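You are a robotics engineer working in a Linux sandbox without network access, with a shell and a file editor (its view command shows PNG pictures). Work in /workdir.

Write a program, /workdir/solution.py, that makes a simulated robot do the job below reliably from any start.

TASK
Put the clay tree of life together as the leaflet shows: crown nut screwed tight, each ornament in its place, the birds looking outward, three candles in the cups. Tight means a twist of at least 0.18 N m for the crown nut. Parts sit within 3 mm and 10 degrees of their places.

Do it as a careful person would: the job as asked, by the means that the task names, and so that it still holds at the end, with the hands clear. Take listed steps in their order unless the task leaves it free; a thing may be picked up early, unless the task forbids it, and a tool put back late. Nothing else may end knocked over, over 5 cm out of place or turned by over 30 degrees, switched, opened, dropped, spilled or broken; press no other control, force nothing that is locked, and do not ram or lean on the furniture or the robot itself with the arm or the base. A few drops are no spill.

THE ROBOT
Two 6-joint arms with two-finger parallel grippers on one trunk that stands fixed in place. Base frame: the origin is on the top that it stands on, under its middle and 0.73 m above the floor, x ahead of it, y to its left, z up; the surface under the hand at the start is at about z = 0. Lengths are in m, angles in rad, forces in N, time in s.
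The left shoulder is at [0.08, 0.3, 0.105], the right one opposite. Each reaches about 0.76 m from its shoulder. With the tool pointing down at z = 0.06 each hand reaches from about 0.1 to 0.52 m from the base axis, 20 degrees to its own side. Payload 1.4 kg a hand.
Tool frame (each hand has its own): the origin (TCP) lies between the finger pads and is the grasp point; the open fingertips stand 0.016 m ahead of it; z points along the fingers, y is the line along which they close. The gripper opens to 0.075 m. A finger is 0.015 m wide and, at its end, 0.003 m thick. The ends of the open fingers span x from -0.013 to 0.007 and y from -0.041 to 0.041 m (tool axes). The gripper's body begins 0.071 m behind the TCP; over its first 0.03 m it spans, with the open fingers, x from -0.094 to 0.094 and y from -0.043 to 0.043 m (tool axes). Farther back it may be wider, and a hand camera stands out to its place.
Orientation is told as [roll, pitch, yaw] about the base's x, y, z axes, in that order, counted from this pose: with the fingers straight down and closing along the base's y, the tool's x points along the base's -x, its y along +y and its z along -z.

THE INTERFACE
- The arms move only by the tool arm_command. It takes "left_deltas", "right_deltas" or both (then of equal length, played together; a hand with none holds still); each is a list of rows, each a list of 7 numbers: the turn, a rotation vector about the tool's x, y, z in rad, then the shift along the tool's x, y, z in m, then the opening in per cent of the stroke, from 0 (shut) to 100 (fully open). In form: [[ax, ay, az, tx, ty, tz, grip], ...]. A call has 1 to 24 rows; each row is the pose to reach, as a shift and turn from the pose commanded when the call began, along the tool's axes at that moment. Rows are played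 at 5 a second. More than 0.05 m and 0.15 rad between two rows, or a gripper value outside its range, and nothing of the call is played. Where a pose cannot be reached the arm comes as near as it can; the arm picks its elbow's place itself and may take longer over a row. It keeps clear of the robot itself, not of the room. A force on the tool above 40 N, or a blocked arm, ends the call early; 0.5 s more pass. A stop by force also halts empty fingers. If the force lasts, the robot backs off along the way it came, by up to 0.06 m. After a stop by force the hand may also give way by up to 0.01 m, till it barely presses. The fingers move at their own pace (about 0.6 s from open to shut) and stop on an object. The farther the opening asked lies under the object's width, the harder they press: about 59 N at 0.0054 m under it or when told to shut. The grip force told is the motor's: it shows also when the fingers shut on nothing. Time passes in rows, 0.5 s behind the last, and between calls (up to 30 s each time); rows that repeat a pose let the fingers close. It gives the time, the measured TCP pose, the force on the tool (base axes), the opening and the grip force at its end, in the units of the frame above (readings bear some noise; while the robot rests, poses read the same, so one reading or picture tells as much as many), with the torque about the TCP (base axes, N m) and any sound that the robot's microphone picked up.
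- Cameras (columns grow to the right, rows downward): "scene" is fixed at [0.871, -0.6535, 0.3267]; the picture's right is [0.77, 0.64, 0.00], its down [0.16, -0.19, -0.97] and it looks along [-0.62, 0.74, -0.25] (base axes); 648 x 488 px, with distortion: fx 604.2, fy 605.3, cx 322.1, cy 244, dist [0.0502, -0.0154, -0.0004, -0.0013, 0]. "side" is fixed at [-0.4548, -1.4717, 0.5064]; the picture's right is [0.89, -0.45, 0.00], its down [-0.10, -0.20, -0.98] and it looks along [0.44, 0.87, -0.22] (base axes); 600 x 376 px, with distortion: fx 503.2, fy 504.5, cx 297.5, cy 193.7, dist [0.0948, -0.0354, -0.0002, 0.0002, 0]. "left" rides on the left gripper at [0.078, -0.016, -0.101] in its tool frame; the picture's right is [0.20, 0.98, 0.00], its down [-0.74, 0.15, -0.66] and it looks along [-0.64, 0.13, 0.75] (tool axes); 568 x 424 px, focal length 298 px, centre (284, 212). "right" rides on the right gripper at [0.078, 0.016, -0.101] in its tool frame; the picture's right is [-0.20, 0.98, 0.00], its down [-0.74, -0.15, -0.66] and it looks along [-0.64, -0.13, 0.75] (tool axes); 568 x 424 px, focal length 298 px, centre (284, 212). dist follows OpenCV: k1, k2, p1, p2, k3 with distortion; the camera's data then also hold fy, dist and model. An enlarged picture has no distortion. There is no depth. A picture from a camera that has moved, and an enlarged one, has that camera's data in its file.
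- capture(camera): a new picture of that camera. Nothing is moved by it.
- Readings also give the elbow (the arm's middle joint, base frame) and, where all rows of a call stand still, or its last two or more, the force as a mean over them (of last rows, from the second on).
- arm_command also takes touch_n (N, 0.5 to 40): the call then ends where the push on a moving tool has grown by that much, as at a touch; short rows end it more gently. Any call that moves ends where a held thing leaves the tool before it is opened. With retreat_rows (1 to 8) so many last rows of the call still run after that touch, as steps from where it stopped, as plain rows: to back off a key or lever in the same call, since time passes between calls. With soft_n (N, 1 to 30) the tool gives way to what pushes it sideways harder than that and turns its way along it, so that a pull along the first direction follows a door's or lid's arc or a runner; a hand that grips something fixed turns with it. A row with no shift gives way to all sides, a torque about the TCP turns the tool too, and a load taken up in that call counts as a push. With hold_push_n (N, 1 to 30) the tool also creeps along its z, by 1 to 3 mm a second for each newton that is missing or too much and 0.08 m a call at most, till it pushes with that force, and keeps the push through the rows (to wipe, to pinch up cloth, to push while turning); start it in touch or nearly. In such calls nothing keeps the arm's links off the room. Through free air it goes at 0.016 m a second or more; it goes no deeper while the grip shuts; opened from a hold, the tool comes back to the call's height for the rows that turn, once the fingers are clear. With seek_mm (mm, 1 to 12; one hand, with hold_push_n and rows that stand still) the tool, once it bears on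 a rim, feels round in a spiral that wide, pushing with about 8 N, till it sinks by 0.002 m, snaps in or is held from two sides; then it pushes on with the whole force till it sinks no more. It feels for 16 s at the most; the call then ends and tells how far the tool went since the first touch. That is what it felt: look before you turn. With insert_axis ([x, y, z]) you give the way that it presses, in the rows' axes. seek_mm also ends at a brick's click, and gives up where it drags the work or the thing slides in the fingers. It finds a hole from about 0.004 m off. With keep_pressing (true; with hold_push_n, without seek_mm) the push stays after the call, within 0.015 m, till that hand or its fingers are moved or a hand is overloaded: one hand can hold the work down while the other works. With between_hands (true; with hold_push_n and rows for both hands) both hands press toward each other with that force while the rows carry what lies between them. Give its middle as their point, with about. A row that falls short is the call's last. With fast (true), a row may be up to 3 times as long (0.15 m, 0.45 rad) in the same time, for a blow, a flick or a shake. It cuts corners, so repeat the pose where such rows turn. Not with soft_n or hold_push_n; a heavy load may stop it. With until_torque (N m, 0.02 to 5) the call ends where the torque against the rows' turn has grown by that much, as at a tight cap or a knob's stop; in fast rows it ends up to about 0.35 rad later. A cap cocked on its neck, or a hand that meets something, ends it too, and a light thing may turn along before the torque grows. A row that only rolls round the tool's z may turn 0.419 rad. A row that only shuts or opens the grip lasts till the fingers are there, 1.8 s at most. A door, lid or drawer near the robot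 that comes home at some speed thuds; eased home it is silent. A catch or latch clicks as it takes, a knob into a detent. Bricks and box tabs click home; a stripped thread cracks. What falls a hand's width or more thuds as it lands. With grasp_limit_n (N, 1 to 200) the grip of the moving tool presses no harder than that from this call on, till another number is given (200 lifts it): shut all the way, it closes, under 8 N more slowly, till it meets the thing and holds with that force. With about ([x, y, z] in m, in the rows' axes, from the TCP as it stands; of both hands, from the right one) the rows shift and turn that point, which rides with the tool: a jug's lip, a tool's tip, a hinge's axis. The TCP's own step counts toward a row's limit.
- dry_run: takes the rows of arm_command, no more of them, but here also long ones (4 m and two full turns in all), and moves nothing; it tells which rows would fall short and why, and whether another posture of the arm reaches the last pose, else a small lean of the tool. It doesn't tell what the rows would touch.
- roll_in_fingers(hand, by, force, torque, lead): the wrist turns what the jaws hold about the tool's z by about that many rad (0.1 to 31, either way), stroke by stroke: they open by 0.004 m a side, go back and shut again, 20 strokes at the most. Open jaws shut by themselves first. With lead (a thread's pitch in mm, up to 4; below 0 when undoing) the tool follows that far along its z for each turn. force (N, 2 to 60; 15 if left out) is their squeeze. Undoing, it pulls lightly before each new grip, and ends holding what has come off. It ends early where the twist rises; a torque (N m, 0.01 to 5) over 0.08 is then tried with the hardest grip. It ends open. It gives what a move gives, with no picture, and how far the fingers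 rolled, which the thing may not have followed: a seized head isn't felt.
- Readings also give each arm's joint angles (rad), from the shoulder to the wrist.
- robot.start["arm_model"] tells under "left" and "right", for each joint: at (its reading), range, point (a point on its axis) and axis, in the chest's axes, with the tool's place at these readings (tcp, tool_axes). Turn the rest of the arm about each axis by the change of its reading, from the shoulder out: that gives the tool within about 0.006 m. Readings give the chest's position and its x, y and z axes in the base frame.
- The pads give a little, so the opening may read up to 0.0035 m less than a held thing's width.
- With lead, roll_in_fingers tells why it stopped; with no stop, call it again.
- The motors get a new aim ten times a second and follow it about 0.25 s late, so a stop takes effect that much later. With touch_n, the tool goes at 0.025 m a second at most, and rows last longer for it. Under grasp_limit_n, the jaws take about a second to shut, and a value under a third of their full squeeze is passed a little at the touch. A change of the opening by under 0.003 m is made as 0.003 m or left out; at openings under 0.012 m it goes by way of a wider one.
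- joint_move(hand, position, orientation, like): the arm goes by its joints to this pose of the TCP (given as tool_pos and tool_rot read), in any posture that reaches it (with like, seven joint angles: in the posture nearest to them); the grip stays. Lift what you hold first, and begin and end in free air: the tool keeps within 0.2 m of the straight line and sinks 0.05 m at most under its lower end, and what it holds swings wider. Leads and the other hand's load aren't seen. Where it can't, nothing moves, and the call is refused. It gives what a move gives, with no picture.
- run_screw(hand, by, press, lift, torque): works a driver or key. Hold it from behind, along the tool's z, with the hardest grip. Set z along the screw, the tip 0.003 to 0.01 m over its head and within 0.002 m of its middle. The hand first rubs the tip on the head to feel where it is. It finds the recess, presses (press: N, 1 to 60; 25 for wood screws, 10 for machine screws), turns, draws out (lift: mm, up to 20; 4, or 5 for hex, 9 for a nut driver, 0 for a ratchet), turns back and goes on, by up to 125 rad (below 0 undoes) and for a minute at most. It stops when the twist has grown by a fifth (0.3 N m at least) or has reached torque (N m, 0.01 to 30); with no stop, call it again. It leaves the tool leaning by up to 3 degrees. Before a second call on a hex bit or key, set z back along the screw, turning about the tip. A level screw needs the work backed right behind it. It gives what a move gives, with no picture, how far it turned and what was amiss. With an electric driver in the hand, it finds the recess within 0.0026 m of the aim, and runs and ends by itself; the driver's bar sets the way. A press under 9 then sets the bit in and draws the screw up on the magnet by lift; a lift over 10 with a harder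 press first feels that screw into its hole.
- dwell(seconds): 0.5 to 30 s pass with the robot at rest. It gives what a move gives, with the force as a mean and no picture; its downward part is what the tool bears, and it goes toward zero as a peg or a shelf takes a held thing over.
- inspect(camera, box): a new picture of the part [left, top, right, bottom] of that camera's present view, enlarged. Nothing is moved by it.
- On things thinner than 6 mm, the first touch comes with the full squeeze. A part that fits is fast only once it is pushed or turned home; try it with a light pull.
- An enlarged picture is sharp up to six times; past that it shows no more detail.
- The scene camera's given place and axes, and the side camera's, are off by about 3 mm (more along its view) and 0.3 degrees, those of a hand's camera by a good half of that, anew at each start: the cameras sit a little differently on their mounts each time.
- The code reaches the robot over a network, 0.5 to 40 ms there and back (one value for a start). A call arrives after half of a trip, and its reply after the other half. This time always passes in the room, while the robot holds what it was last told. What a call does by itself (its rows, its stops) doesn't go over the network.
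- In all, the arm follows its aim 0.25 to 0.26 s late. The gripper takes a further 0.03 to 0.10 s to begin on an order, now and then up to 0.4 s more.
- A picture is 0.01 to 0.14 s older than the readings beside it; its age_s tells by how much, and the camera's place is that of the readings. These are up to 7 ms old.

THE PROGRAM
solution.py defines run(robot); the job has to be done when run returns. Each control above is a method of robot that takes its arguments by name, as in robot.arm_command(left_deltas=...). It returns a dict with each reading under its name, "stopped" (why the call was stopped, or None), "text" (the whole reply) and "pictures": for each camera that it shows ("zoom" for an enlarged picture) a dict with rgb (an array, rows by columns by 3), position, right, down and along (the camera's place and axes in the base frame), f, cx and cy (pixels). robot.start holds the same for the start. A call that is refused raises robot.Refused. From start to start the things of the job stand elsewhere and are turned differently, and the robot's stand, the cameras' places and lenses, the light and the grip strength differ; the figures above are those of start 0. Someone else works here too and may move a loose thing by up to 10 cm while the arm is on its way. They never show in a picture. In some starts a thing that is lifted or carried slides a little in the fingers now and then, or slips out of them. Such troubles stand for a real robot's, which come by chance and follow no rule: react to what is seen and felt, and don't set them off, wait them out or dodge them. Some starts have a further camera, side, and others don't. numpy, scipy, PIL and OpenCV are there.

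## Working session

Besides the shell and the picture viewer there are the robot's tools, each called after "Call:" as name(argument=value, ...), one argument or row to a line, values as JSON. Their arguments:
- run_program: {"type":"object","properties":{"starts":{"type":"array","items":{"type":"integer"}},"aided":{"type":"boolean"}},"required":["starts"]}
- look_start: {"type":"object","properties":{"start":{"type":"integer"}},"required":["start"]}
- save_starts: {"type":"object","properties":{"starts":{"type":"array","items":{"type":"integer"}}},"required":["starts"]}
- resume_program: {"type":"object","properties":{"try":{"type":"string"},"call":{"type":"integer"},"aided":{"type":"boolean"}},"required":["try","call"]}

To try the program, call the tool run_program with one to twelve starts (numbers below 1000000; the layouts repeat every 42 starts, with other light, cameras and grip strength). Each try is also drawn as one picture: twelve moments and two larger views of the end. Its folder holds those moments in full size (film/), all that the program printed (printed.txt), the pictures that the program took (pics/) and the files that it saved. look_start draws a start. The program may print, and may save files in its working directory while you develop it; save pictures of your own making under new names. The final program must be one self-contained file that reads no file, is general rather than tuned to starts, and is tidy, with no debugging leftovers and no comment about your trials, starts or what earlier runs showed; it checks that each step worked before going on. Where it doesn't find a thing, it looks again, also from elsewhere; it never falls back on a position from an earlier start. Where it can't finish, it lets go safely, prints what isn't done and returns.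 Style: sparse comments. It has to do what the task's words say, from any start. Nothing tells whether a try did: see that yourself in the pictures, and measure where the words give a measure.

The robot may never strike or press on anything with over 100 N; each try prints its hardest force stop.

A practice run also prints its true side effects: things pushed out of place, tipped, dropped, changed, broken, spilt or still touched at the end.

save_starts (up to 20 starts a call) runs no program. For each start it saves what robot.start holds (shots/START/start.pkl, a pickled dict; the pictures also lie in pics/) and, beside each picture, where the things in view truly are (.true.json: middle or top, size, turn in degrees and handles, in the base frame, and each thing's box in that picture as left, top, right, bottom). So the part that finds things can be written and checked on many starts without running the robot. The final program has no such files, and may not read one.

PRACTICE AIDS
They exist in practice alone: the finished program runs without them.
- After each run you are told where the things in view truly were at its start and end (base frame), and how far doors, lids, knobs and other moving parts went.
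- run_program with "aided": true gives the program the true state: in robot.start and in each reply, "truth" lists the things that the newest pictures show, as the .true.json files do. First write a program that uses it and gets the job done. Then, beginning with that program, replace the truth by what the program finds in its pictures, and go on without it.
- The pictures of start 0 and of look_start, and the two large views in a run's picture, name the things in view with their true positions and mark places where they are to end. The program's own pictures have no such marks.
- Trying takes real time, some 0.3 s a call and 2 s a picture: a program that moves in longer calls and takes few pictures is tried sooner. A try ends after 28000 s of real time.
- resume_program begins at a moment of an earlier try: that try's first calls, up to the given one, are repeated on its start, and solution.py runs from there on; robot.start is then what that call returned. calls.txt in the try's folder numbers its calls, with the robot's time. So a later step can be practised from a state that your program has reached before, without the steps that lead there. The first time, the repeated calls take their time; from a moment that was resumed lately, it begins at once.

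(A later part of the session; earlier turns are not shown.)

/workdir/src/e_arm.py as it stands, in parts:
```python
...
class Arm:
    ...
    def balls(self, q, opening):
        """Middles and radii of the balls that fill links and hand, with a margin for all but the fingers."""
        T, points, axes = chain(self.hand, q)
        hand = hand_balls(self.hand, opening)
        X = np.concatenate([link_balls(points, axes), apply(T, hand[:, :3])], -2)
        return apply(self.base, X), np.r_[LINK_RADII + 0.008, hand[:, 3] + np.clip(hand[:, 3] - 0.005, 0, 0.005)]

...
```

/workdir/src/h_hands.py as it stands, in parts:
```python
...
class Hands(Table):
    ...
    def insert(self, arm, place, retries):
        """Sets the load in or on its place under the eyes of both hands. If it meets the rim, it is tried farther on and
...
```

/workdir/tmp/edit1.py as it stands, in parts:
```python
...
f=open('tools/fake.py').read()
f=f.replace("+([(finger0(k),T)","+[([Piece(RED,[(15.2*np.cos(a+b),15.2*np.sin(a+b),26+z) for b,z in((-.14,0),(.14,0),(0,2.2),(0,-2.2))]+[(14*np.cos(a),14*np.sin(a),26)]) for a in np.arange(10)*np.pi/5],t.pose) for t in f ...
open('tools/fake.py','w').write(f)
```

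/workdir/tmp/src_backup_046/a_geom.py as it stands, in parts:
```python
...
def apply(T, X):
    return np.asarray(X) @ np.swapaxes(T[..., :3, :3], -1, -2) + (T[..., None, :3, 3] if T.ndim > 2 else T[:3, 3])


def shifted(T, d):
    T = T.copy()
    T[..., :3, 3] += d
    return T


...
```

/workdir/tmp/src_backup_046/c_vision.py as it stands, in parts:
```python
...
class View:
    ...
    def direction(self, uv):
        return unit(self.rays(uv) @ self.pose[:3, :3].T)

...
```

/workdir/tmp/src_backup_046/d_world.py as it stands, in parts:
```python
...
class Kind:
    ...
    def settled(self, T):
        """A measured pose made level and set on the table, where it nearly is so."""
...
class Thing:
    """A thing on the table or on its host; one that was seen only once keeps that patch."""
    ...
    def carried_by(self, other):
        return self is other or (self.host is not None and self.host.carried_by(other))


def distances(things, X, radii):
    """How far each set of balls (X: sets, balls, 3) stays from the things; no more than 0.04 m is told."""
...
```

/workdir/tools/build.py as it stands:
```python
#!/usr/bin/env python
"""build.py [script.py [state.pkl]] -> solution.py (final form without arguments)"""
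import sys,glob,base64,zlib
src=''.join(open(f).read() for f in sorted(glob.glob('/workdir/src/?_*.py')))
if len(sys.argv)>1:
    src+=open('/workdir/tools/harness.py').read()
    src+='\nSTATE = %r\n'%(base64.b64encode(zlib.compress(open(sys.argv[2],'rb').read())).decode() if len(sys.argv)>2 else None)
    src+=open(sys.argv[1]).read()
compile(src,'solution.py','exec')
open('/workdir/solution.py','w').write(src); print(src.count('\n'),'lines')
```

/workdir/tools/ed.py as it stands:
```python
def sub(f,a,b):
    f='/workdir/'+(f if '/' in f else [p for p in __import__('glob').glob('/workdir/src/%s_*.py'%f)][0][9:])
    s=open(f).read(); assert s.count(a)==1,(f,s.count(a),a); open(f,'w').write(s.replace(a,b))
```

View /workdir/tmp/m1.png

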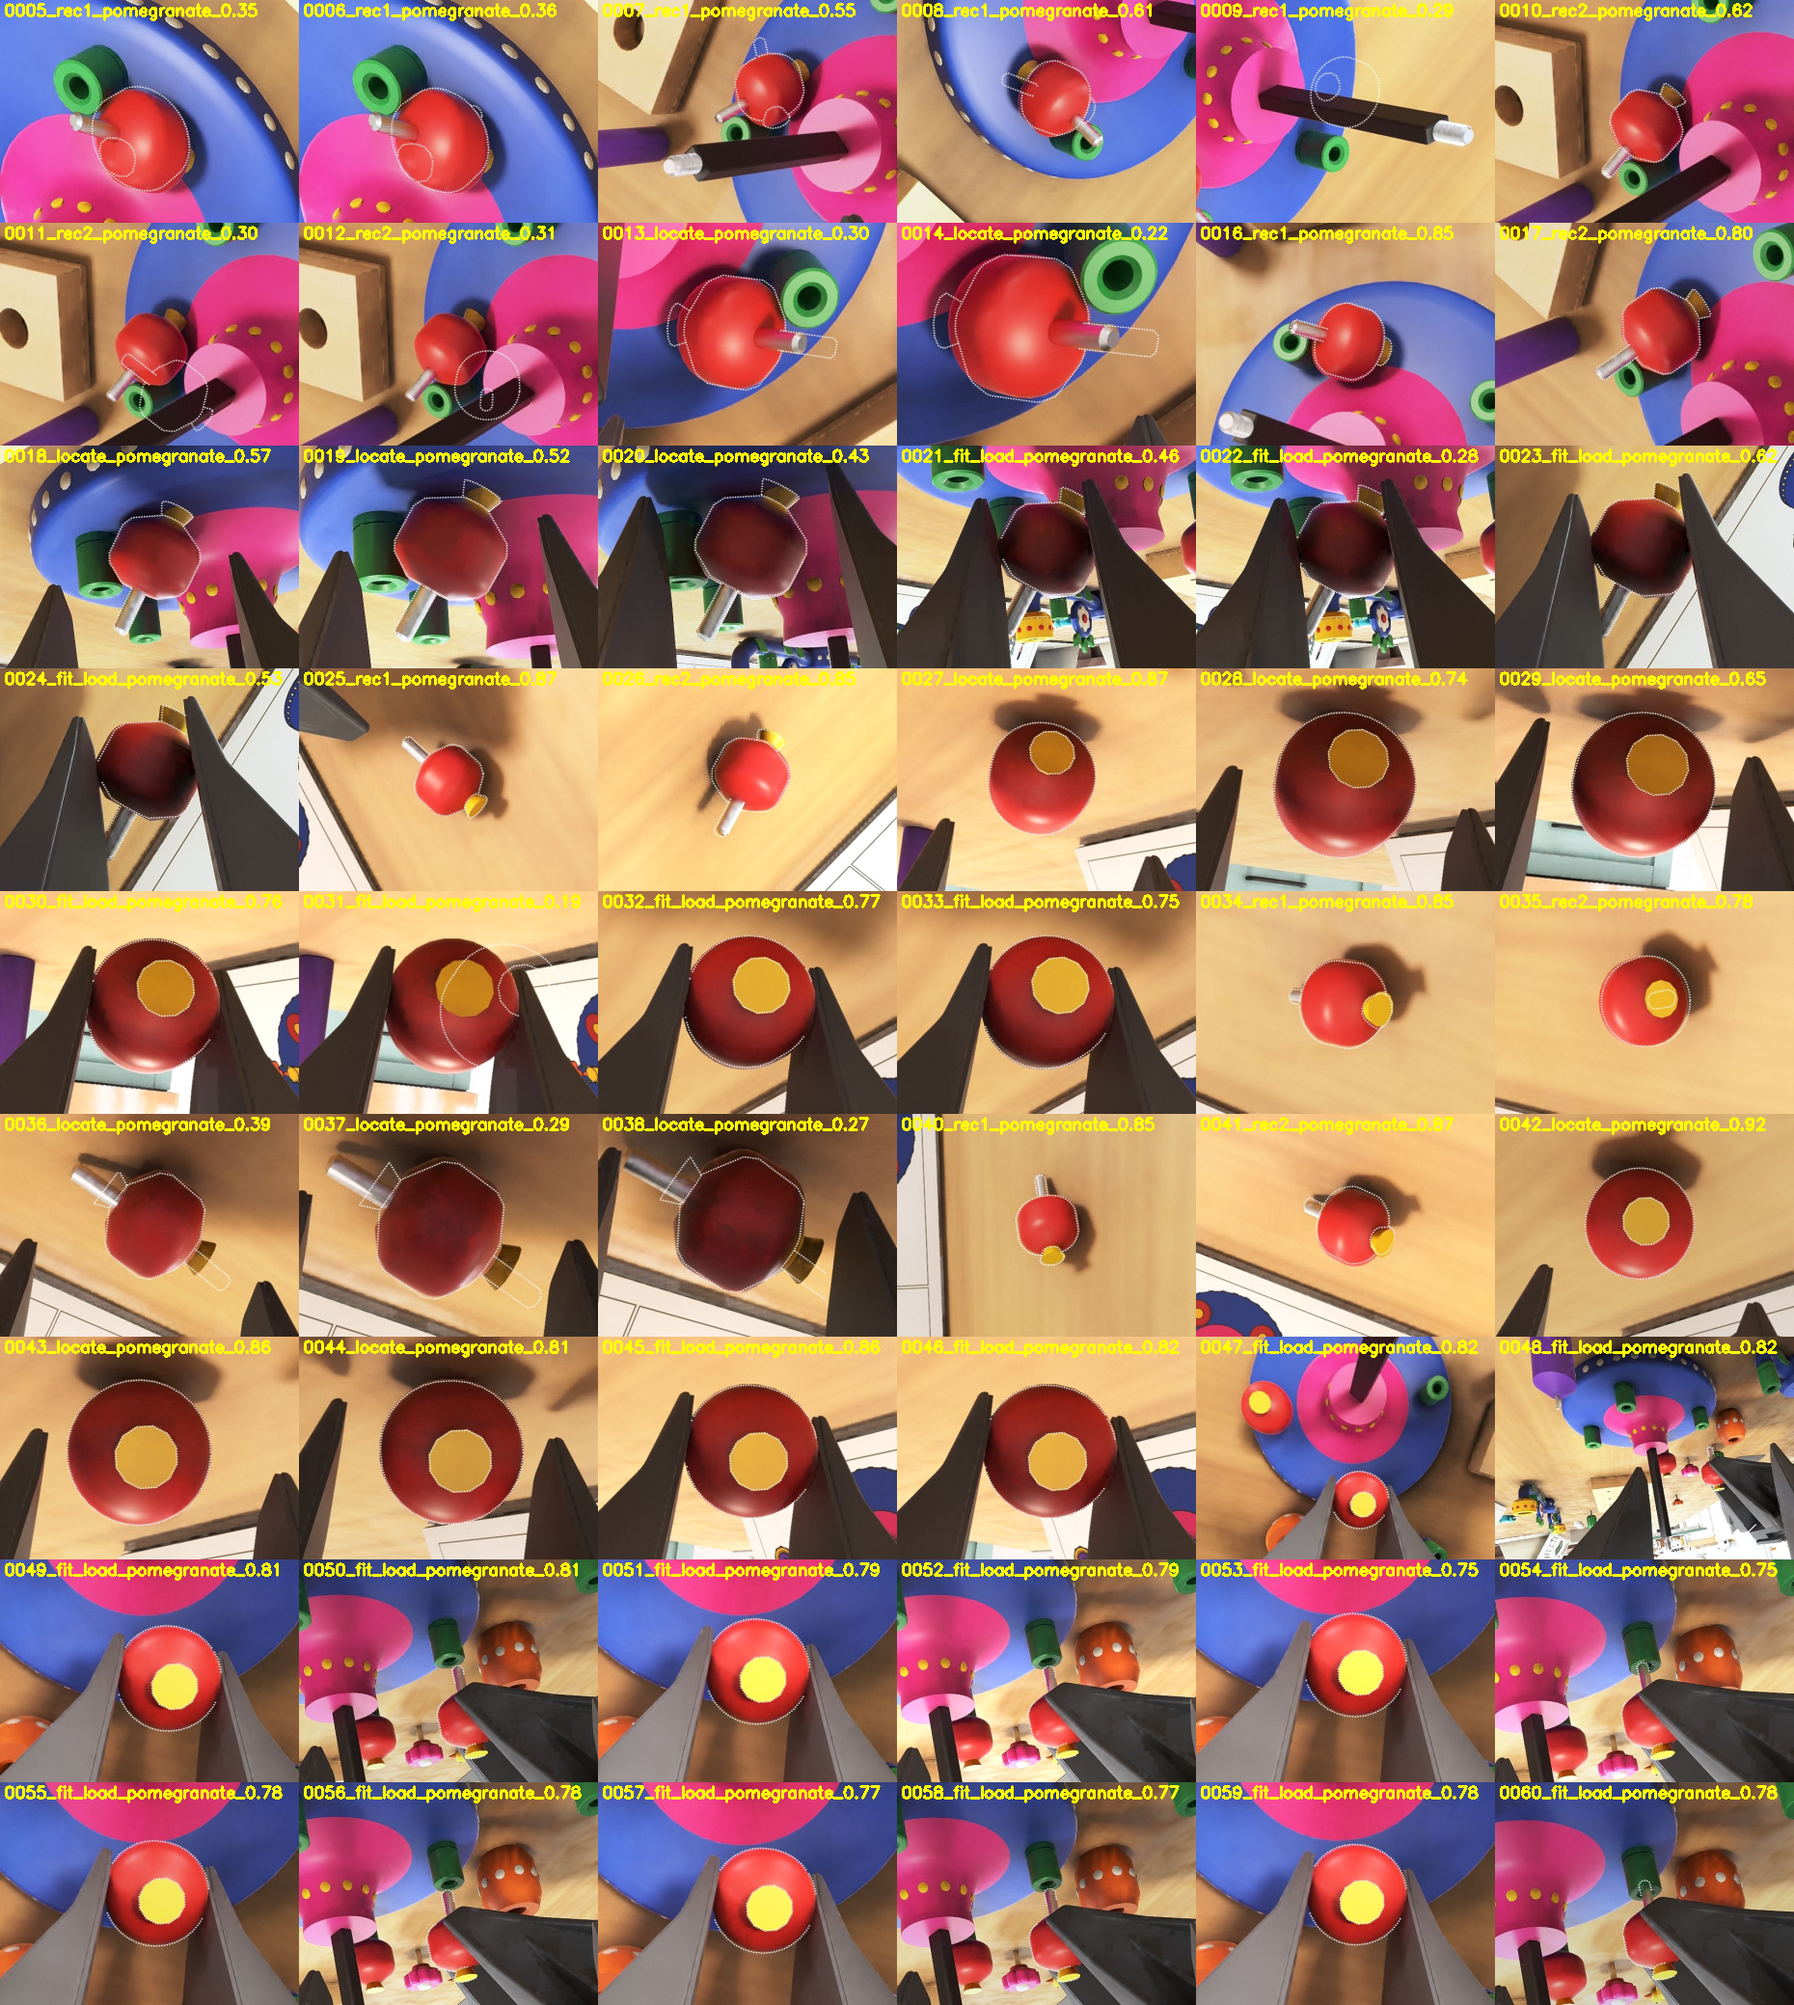

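```bash
cd /workdir && cat > tmp/ed48.py <<'EOF'
import sys; sys.path.insert(0,'tools')
from ed import sub
sub('g','''        def clashes(things):
            return np.mean(distances(things, apply(T, kind.balls)[:, None], 0.0) < 0.001) > 0.1

''','')
sub('g','''        for score, kind, T, patch in sorted(found, key=lambda f: -f[0]):
            if score > 0.55:
                ray = patch.view.direction(patch.middle)
                T = shifted(T, 0.019 * ray / ray[2]) if clashes([self.foot]) else T
                if not clashes(self.things):
                    return self.things.append(Thing(kind, kind.settled(T), patch))
''','''        for _, kind, T, patch in sorted((f for f in found if f[0] > 0.55), key=lambda f: -f[0]):
            thing, ray = Thing(kind, kind.settled(T), patch), patch.view.direction(patch.middle)
            if thing.clashes([self.foot]):
                thing.pose = shifted(thing.pose, 0.019 * ray / ray[2])
            if not thing.clashes(self.things):
                self.things.append(thing)
                return
''')
sub('d','''        return self is other or (self.host is not None and self.host.carried_by(other))
''','''        return self is other or (self.host is not None and self.host.carried_by(other))

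    def clashes(self, things):
        return np.mean(distances(things, self.balls[:, None], 0.0) < 0.001) > 0.1
''')
EOF
python tmp/ed48.py && python tools/build.py tmp/empty.py && python -c "print([s%42 for s in (1336,1379,1422,1465,1509,1553,1582,1601,1638)])"
```

```text
2670 lines
[34, 35, 36, 37, 39, 41, 28, 5, 0]
```

Call:
run_program(
  starts=[1336,1379,1422,1465,1509,1553,1582,1601,1638],
)

```text
start 1336: the program ran to its end; ended at 1442 s after 1022 calls; force stops 0; side effects: none; picture: runs/049_start1336/film.png
truly, at the start (base frame, m): tree foot middle [0.174, -0.022, 0.075], turned -45.0 degrees; long bough middle [0.37, 0.306, 0.031], turned 90.0 degrees; trunk bead middle [0.326, -0.095, 0.018], turned -34.0 degrees; short bough middle [0.393, -0.381, 0.021], turned -152.0 degrees; clay cactus middle [0.236, 0.385, 0.026], turned 68.0 degrees; clay pomegranate middle [0.349, 0.087, 0.02], turned -7.0 degrees; clay flower middle [0.313, 0.275, 0.016], turned -39.0 degrees; clay bird middle [0.03, 0.109, 0.007], turned 57.0 degrees; clay bird middle [0.321, 0.211, 0.007], turned -36.0 degrees; clay flower middle [0.506, 0.276, 0.016], turned -93.0 degrees; clay cactus middle [0.359, -0.013, 0.026], turned -135.0 degrees; clay pomegranate middle [0.125, -0.181, 0.02], turned 23.0 degrees; purple candle middle [0.342, -0.149, 0.034], turned 50.0 degrees; purple candle middle [0.269, -0.319, 0.034], turned 176.0 degrees; purple candle middle [0.297, -0.185, 0.034], turned 43.0 degrees; crown nut middle [0.351, -0.215, 0.017], turned 76.0 degrees
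truly, at the end (base frame, m): tree foot middle [0.239, 0.013, 0.075], turned -104.0 degrees; long bough middle [0.239, 0.012, 0.081], turned 81.0 degrees; trunk bead middle [0.24, 0.012, 0.094], turned 23.0 degrees; short bough middle [0.239, 0.013, 0.133], turned -103.0 degrees; clay cactus middle [0.27, -0.032, 0.047], turned -13.0 degrees; clay pomegranate middle [0.208, 0.058, 0.041], turned 180.0 degrees; clay flower middle [0.225, -0.077, 0.085], turned -65.0 degrees; clay bird middle [0.25, 0.059, 0.163], turned 77.0 degrees; clay bird middle [0.228, -0.034, 0.163], turned -104.0 degrees; clay flower middle [0.253, 0.101, 0.085], turned 171.0 degrees; clay cactus middle [0.287, 0.038, 0.047], turned -179.0 degrees; clay pomegranate middle [0.191, -0.012, 0.041], turned 160.0 degrees; purple candle middle [0.261, 0.146, 0.122], turned 107.0 degrees; purple candle middle [0.217, -0.121, 0.122], turned -83.0 degrees; purple candle middle [0.239, 0.012, 0.19], turned 93.0 degrees; crown nut middle [0.239, 0.013, 0.155], turned 94.0 degrees
long bough: the long bough is not where it was
The tree of life is put together.
[call 1022 t 1442 real 2496] pics 437

start 1379: the program ran to its end; ended at 3900 s after 2021 calls; force stops 0; side effects: none; picture: runs/049_start1379/film.png
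truly, at the start (base frame, m): tree foot middle [0.307, 0.025, 0.075], turned -89.0 degrees; long bough middle [0.475, 0.262, 0.031], turned -95.0 degrees; trunk bead middle [0.459, -0.274, 0.018], turned -9.0 degrees; short bough middle [0.439, -0.109, 0.021], turned -166.0 degrees; clay cactus middle [0.135, 0.194, 0.026], turned -169.0 degrees; clay pomegranate middle [0.268, 0.424, 0.02], turned -46.0 degrees; clay flower middle [0.465, -0.015, 0.016], turned -59.0 degrees; clay bird middle [0.34, 0.454, 0.007], turned -121.0 degrees; clay bird middle [0.153, 0.317, 0.007], turned -143.0 degrees; clay flower middle [0.38, 0.209, 0.016], turned -171.0 degrees; clay cactus middle [0.4, 0.344, 0.026], turned 34.0 degrees; clay pomegranate middle [0.172, 0.336, 0.02], turned -19.0 degrees; purple candle middle [0.553, -0.252, 0.034], turned 141.0 degrees; purple candle middle [0.185, 0.048, 0.034], turned -27.0 degrees; purple candle middle [0.174, -0.383, 0.034], turned 48.0 degrees; crown nut middle [0.2, -0.13, 0.017], turned -4.0 degrees
truly, at the end (base frame, m): tree foot middle [0.313, 0.024, 0.075], turned -106.0 degrees; long bough middle [0.313, 0.024, 0.081], turned 74.0 degrees; trunk bead middle [0.313, 0.024, 0.094], turned 87.0 degrees; short bough middle [0.313, 0.025, 0.133], turned -107.0 degrees; clay cactus middle [0.363, 0.048, 0.047], turned 179.0 degrees; clay pomegranate middle [0.264, 0.001, 0.041], turned 112.0 degrees; clay flower middle [0.288, -0.062, 0.085], turned -77.0 degrees; clay bird middle [0.328, 0.07, 0.163], turned 74.0 degrees; clay bird middle [0.299, -0.021, 0.163], turned -107.0 degrees; clay flower middle [0.337, 0.111, 0.085], turned 104.0 degrees; clay cactus middle [0.343, -0.021, 0.047], turned 13.0 degrees;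 clay pomegranate middle [0.283, 0.07, 0.041], turned 81.0 degrees; purple candle middle [0.35, 0.154, 0.122], turned 159.0 degrees; purple candle middle [0.313, 0.025, 0.19], turned -16.0 degrees; purple candle middle [0.275, -0.106, 0.122], turned 104.0 degrees; crown nut middle [0.313, 0.024, 0.155], turned -23.0 degrees
front left pomegranate: the pomegranate is not where it was
bead: the bead left the fingers
short bough: the short bough has moved
The tree of life is put together.
[call 2021 t 3900 real 9636] pics 849

start 1422: the program ran to its end; ended at 1613 s after 1084 calls; force stops 0; side effects: none; picture: runs/049_start1422/film.png
truly, at the start (base frame, m): tree foot middle [0.418, 0.113, 0.075], turned -163.0 degrees; long bough middle [0.542, 0.452, 0.031], turned 34.0 degrees; trunk bead middle [0.13, 0.152, 0.018], turned -104.0 degrees; short bough middle [0.452, -0.07, 0.021], turned 131.0 degrees; clay cactus middle [0.118, 0.411, 0.026], turned 43.0 degrees; clay pomegranate middle [0.483, 0.31, 0.02], turned -168.0 degrees; clay flower middle [0.291, 0.082, 0.016], turned 106.0 degrees; clay bird middle [0.423, 0.291, 0.007], turned 146.0 degrees; clay bird middle [0.194, 0.388, 0.007], turned 41.0 degrees; clay flower middle [0.35, 0.529, 0.016], turned -122.0 degrees; clay cactus middle [0.15, 0.239, 0.026], turned 111.0 degrees; clay pomegranate middle [0.155, 0.35, 0.02], turned -38.0 degrees; purple candle middle [0.19, -0.055, 0.034], turned 117.0 degrees; purple candle middle [0.399, -0.223, 0.034], turned -141.0 degrees; purple candle middle [0.185, -0.222, 0.034], turned -178.0 degrees; crown nut middle [0.361, -0.024, 0.017], turned 48.0 degrees
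truly, at the end (base frame, m): tree foot middle [0.217, -0.009, 0.075], turned 76.0 degrees; long bough middle [0.217, -0.009, 0.081], turned -103.0 degrees; trunk bead middle [0.216, -0.009, 0.094], turned -138.0 degrees; short bough middle [0.218, -0.008, 0.133], turned 75.0 degrees; clay cactus middle [0.266, 0.016, 0.047], turned 61.0 degrees; clay pomegranate middle [0.187, 0.036, 0.041], turned 87.0 degrees; clay flower middle [0.197, -0.097, 0.085], turned -133.0 degrees; clay bird middle [0.23, 0.039, 0.163], turned 75.0 degrees; clay bird middle [0.206, -0.055, 0.163], turned -104.0 degrees; clay flower middle [0.238, 0.078, 0.085], turned 61.0 degrees; clay cactus middle [0.248, -0.053, 0.047], turned 76.0 degrees; clay pomegranate middle [0.168, -0.033, 0.041], turned 166.0 degrees; purple candle middle [0.217, -0.009, 0.19], turned 144.0 degrees; purple candle middle [0.249, 0.123, 0.122], turned -92.0 degrees; purple candle middle [0.186, -0.14, 0.122], turned 146.0 degrees; crown nut middle [0.217, -0.009, 0.155], turned -12.0 degrees
The tree of life is put together.
[call 1084 t 1613 real 2588] pics 447

start 1465: the program ran to its end; ended at 3617 s after 1848 calls; force stops 0; side effects: none; picture: runs/049_start1465/film.png
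truly, at the start (base frame, m): tree foot middle [0.307, -0.191, 0.075], turned -88.0 degrees; long bough middle [0.481, 0.041, 0.031], turned -87.0 degrees; trunk bead middle [0.393, -0.315, 0.018], turned 177.0 degrees; short bough middle [0.439, -0.425, 0.021], turned -40.0 degrees; clay cactus middle [0.284, -0.077, 0.026], turned 1.0 degrees; clay pomegranate middle [0.421, 0.049, 0.019], turned -160.0 degrees; clay flower middle [0.113, 0.1, 0.016], turned 157.0 degrees; clay bird middle [0.454, -0.104, 0.007], turned 165.0 degrees; clay bird middle [0.183, 0.184, 0.007], turned -68.0 degrees; clay flower middle [0.405, 0.185, 0.016], turned -103.0 degrees; clay cactus middle [0.326, 0.239, 0.026], turned 144.0 degrees; clay pomegranate middle [0.159, -0.089, 0.02], turned -102.0 degrees; purple candle middle [0.133, -0.465, 0.034], turned 47.0 degrees; purple candle middle [0.153, -0.219, 0.009], turned 96.0 degrees; purple candle middle [0.199, -0.318, 0.034], turned -30.0 degrees; crown nut middle [0.246, -0.618, 0.017], turned -106.0 degrees
truly, at the end (base frame, m): tree foot middle [0.37, -0.131, 0.075], turned -127.0 degrees; long bough middle [0.37, -0.131, 0.081], turned -126.0 degrees; trunk bead middle [0.369, -0.131, 0.094], turned 174.0 degrees; short bough middle [0.37, -0.131, 0.133], turned 53.0 degrees; clay cactus middle [0.381, -0.184, 0.047], turned -8.0 degrees; clay pomegranate middle [0.316, -0.135, 0.041], turned -69.0 degrees; clay flower middle [0.318, -0.204, 0.085], turned 99.0 degrees; clay bird middle [0.4, -0.092, 0.163], turned 53.0 degrees; clay bird middle [0.341, -0.169, 0.163], turned -128.0 degrees; clay flower middle [0.422, -0.058, 0.085], turned 146.0 degrees; clay cactus middle [0.425, -0.127, 0.047], turned 69.0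 degrees; clay pomegranate middle [0.359, -0.078, 0.041], turned -93.0 degrees; purple candle middle [0.291, -0.241, 0.122], turned 61.0 degrees; purple candle middle [0.448, -0.021, 0.122], turned -53.0 degrees; purple candle middle [0.37, -0.132, 0.19], turned 3.0 degrees; crown nut middle [0.37, -0.131, 0.155], turned -66.0 degrees
foot: the fingers did not close as they should
front right pomegranate: the cactus left the fingers
front right pomegranate: the fingers did not close as they should
front right pomegranate: the crown nut is not where it was
front right pomegranate: the long bough is not where it was
front right pomegranate: the pomegranate is not held so that it can be put down there
The tree of life is put together.
[call 1848 t 3617 real 6950] pics 746

start 1509: the program ran to its end; ended at 1282 s after 850 calls; force stops 0; side effects: none; picture: runs/049_start1509/film.png
truly, at the start (base frame, m): tree foot middle [0.249, 0.088, 0.075], turned -78.0 degrees; long bough middle [0.494, 0.296, 0.031], turned -88.0 degrees; trunk bead middle [0.152, -0.077, 0.018], turned -163.0 degrees; short bough middle [0.457, -0.123, 0.021], turned -4.0 degrees; clay cactus middle [0.461, 0.524, 0.026], turned -130.0 degrees; clay pomegranate middle [0.436, 0.463, 0.02], turned -5.0 degrees; clay flower middle [0.196, 0.432, 0.016], turned 7.0 degrees; clay bird middle [0.411, 0.407, 0.007], turned -108.0 degrees; clay bird middle [0.544, 0.463, 0.007], turned 66.0 degrees; clay flower middle [0.204, 0.246, 0.016], turned 90.0 degrees; clay cactus middle [0.426, 0.016, 0.026], turned 11.0 degrees; clay pomegranate middle [0.477, 0.057, 0.02], turned -169.0 degrees; purple candle middle [0.43, 0.111, 0.034], turned -156.0 degrees; purple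 candle middle [0.409, 0.07, 0.034], turned 100.0 degrees; purple candle middle [0.171, -0.028, 0.034], turned 158.0 degrees; crown nut middle [0.452, -0.275, 0.017], turned -4.0 degrees
truly, at the end (base frame, m): tree foot middle [0.297, 0.019, 0.075], turned -103.0 degrees; long bough middle [0.297, 0.02, 0.081], turned -102.0 degrees; trunk bead middle [0.296, 0.019, 0.094], turned 174.0 degrees; short bough middle [0.298, 0.019, 0.133], turned -103.0 degrees; clay cactus middle [0.33, -0.025, 0.047], turned -177.0 degrees; clay pomegranate middle [0.249, -0.007, 0.041], turned -109.0 degrees; clay flower middle [0.279, -0.068, 0.085], turned -73.0 degrees; clay bird middle [0.309, 0.067, 0.163], turned 74.0 degrees; clay bird middle [0.287, -0.028, 0.163], turned -103.0 degrees; clay flower middle [0.315, 0.108, 0.085], turned -42.0 degrees; clay cactus middle [0.345, 0.046, 0.047], turned 77.0 degrees; clay pomegranate middle [0.265, 0.063, 0.041], turned -179.0 degrees; purple candle middle [0.27, -0.112, 0.122], turned 154.0 degrees; purple candle middle [0.324, 0.152, 0.122], turned 171.0 degrees; purple candle middle [0.297, 0.02, 0.19], turned -179.0 degrees; crown nut middle [0.297, 0.019, 0.155], turned -9.0 degrees
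The tree of life is put together.
[call 850 t 1282 real 2201] pics 358

start 1553: the program ran to its end; ended at 1448 s after 951 calls; force stops 0; side effects: none; picture: runs/049_start1553/film.png
truly, at the start (base frame, m): tree foot middle [0.311, 0.019, 0.075], turned 2.0 degrees; long bough middle [0.47, 0.272, 0.031], turned -90.0 degrees; trunk bead middle [0.181, -0.293, 0.018], turned -72.0 degrees; short bough middle [0.42, -0.166, 0.021], turned -52.0 degrees; clay cactus middle [0.413, 0.223, 0.026], turned 90.0 degrees; clay pomegranate middle [0.152, 0.146, 0.02], turned -56.0 degrees; clay flower middle [0.165, -0.069, 0.016], turned -26.0 degrees; clay bird middle [0.411, 0.271, 0.007], turned 131.0 degrees; clay bird middle [0.246, 0.134, 0.007], turned -113.0 degrees; clay flower middle [0.348, 0.122, 0.016], turned -6.0 degrees; clay cactus middle [0.47, -0.033, 0.026], turned 29.0 degrees; clay pomegranate middle [0.211, 0.46, 0.02], turned -132.0 degrees; purple candle middle [0.114, -0.153, 0.034], turned -120.0 degrees; purple candle middle [0.413, -0.29, 0.034], turned 11.0 degrees; purple candle middle [0.479, -0.271, 0.034], turned 33.0 degrees; crown nut middle [0.253, -0.128, 0.017], turned 56.0 degrees
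truly, at the end (base frame, m): tree foot middle [0.282, -0.005, 0.075], turned -95.0 degrees; long bough middle [0.283, -0.005, 0.081], turned -97.0 degrees; trunk bead middle [0.284, -0.005, 0.094], turned -89.0 degrees; short bough middle [0.282, -0.005, 0.133], turned 84.0 degrees; clay cactus middle [0.32, -0.044, 0.047], turned 145.0 degrees; clay pomegranate middle [0.244, 0.035, 0.041], turned 163.0 degrees; clay flower middle [0.272, -0.094, 0.085], turned -67.0 degrees; clay bird middle [0.287, 0.043, 0.163], turned 85.0 degrees; clay bird middle [0.277, -0.053, 0.163], turned -96.0 degrees; clay flower middle [0.293, 0.085, 0.085], turned 82.0 degrees; clay cactus middle [0.326, 0.028, 0.047], turned 9.0 degrees; clay pomegranate middle [0.238, -0.036, 0.041], turned 46.0 degrees; purple candle middle [0.298, 0.129, 0.122], turned -37.0 degrees; purple candle middle [0.282, -0.005, 0.19], turned 63.0 degrees; purple candle middle [0.266, -0.139, 0.122], turned 75.0 degrees; crown nut middle [0.282, -0.005, 0.155], turned -21.0 degrees
The tree of life is put together.
[call 951 t 1448 real 2482] pics 396

start 1582: the program ran to its end; ended at 1424 s after 963 calls; force stops 0; side effects: none; picture: runs/049_start1582/film.png
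truly, at the start (base frame, m): tree foot middle [0.406, 0.073, 0.075], turned -10.0 degrees; long bough middle [0.46, 0.365, 0.031], turned -91.0 degrees; trunk bead middle [0.191, 0.046, 0.018], turned -138.0 degrees; short bough middle [0.161, -0.043, 0.021], turned 161.0 degrees; clay cactus middle [0.388, 0.537, 0.026], turned 168.0 degrees; clay pomegranate middle [0.147, 0.323, 0.02], turned -133.0 degrees; clay flower middle [0.156, 0.477, 0.016], turned -24.0 degrees; clay bird middle [0.551, 0.477, 0.007], turned -68.0 degrees; clay bird middle [0.126, 0.241, 0.007], turned -1.0 degrees; clay flower middle [0.204, 0.185, 0.016], turned 101.0 degrees; clay cactus middle [0.174, 0.135, 0.026], turned -173.0 degrees; clay pomegranate middle [0.319, 0.533, 0.02], turned 56.0 degrees; purple candle middle [0.46, -0.099, 0.034], turned -156.0 degrees; purple candle middle [0.359, -0.084, 0.034], turned 76.0 degrees; purple candle middle [0.448, -0.176, 0.034], turned -75.0 degrees; crown nut middle [0.21, -0.196, 0.017], turned -156.0 degrees
truly, at the end (base frame, m): tree foot middle [0.304, 0.017, 0.075], turned -112.0 degrees; long bough middle [0.304, 0.017, 0.081], turned 68.0 degrees; trunk bead middle [0.304, 0.017, 0.094], turned -150.0 degrees; short bough middle [0.305, 0.017, 0.133], turned -112.0 degrees; clay cactus middle [0.329, -0.032, 0.047], turned 82.0 degrees; clay pomegranate middle [0.253, -0.001, 0.041], turned -7.0 degrees; clay flower middle [0.271, -0.066, 0.085], turned 144.0 degrees; clay bird middle [0.323, 0.062, 0.163], turned 67.0 degrees; clay bird middle [0.286, -0.028, 0.163], turned -113.0 degrees; clay flower middle [0.337, 0.1, 0.085], turned 97.0 degrees; clay cactus middle [0.356, 0.034, 0.047], turned -83.0 degrees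; clay pomegranate middle [0.28, 0.066, 0.041], turned -47.0 degrees; purple candle middle [0.356, 0.142, 0.122], turned -91.0 degrees; purple candle middle [0.304, 0.017, 0.19], turned 74.0 degrees; purple candle middle [0.253, -0.107, 0.122], turned -39.0 degrees; crown nut middle [0.304, 0.017, 0.155], turned 156.0 degrees
crown nut: the crown nut is not where it was
The tree of life is put together.
[call 963 t 1424 real 2407] pics 402

start 1601: the program ran to its end; ended at 1539 s after 1047 calls; force stops 0; side effects: none; picture: runs/049_start1601/film.png
truly, at the start (base frame, m): tree foot middle [0.308, -0.194, 0.075], turned -139.0 degrees; long bough middle [0.544, 0.165, 0.031], turned -5.0 degrees; trunk bead middle [0.207, -0.36, 0.018], turned 154.0 degrees; short bough middle [0.44, -0.401, 0.021], turned 170.0 degrees; clay cactus middle [0.498, 0.002, 0.026], turned -109.0 degrees; clay pomegranate middle [0.298, 0.291, 0.02], turned 105.0 degrees; clay flower middle [0.448, -0.113, 0.016], turned 166.0 degrees; clay bird middle [0.348, -0.373, 0.007], turned 38.0 degrees; clay bird middle [0.445, -0.029, 0.007], turned -90.0 degrees; clay flower middle [0.32, 0.208, 0.016], turned -88.0 degrees; clay cactus middle [0.167, 0.079, 0.026], turned 116.0 degrees; clay pomegranate middle [0.068, -0.101, 0.02], turned -56.0 degrees; purple candle middle [0.489, -0.277, 0.034], turned -92.0 degrees; purple candle middle [0.486, -0.456, 0.034], turned -58.0 degrees; purple candle middle [0.506, -0.551, 0.034], turned -32.0 degrees; crown nut middle [0.486, -0.186, 0.017], turned -33.0 degrees
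truly, at the end (base frame, m): tree foot middle [0.281, -0.146, 0.075], turned -111.0 degrees; long bough middle [0.281, -0.146, 0.081], turned -111.0 degrees; trunk bead middle [0.28, -0.146, 0.094], turned -103.0 degrees; short bough middle [0.281, -0.145, 0.133], turned -111.0 degrees; clay cactus middle [0.307, -0.194, 0.047], turned -5.0 degrees; clay pomegranate middle [0.23, -0.165, 0.041], turned 93.0 degrees; clay flower middle [0.249, -0.23, 0.085], turned 144.0 degrees; clay bird middle [0.298, -0.101, 0.163], turned 69.0 degrees; clay bird middle [0.264, -0.191, 0.163], turned -111.0 degrees; clay flower middle [0.313, -0.061, 0.085], turned -97.0 degrees; clay cactus middle [0.332, -0.126, 0.047], turned 39.0 degrees; clay pomegranate middle [0.255, -0.098, 0.041], turned -1.0 degrees; purple candle middle [0.281, -0.146, 0.19], turned -50.0 degrees; purple candle middle [0.329, -0.02, 0.122], turned 9.0 degrees; purple candle middle [0.232, -0.271, 0.122], turned -7.0 degrees; crown nut middle [0.281, -0.146, 0.155], turned -80.0 degrees
teal bird: the fingers did not close as they should
The tree of life is put together.
[call 1047 t 1539 real 2524] pics 433

start 1638: the program ran to its end; ended at 1529 s after 1031 calls; force stops 0; side effects: none; picture: runs/049_start1638/film.png
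truly, at the start (base frame, m): tree foot middle [0.43, -0.011, 0.075], turned 84.0 degrees; long bough middle [0.477, 0.237, 0.031], turned -94.0 degrees; trunk bead middle [0.472, -0.192, 0.018], turned -124.0 degrees; short bough middle [0.491, -0.276, 0.021], turned -31.0 degrees; clay cactus middle [0.247, 0.44, 0.026], turned 6.0 degrees; clay pomegranate middle [0.413, 0.156, 0.02], turned 179.0 degrees; clay flower middle [0.221, 0.149, 0.016], turned 92.0 degrees; clay bird middle [0.333, 0.086, 0.007], turned 138.0 degrees; clay bird middle [0.164, 0.075, 0.007], turned -29.0 degrees; clay flower middle [0.189, 0.231, 0.016], turned 110.0 degrees; clay cactus middle [0.4, 0.348, 0.026], turned -82.0 degrees; clay pomegranate middle [0.152, 0.316, 0.02], turned -117.0 degrees; purple candle middle [0.395, -0.293, 0.034], turned -51.0 degrees; purple candle middle [0.263, -0.088, 0.034], turned 73.0 degrees; purple candle middle [0.398, -0.385, 0.034], turned -79.0 degrees; crown nut middle [0.211, -0.003, 0.017], turned 17.0 degrees
truly, at the end (base frame, m): tree foot middle [0.368, -0.051, 0.075], turned 58.0 degrees; long bough middle [0.368, -0.051, 0.081], turned -123.0 degrees; trunk bead middle [0.369, -0.052, 0.094], turned -120.0 degrees; short bough middle [0.368, -0.05, 0.133], turned 57.0 degrees; clay cactus middle [0.422, -0.042, 0.047], turned 58.0 degrees; clay pomegranate middle [0.353, 0.001, 0.041], turned 97.0 degrees; clay flower middle [0.319, -0.127, 0.085], turned 105.0 degrees; clay bird middle [0.395, -0.01, 0.163], turned 57.0 degrees; clay bird middle [0.342, -0.09, 0.163], turned -123.0 degrees; clay flower middle [0.416, 0.025, 0.085], turned 101.0 degrees; clay cactus middle [0.384, -0.104, 0.047], turned 73.0 degrees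; clay pomegranate middle [0.314, -0.06, 0.041], turned -15.0 degrees; purple candle middle [0.441, 0.063, 0.122], turned -48.0 degrees; purple candle middle [0.368, -0.052, 0.19], turned 98.0 degrees; purple candle middle [0.294, -0.165, 0.122], turned -16.0 degrees; crown nut middle [0.368, -0.051, 0.155], turned -57.0 degrees
The tree of life is put together.
[call 1031 t 1528 real 2571] pics 419
```

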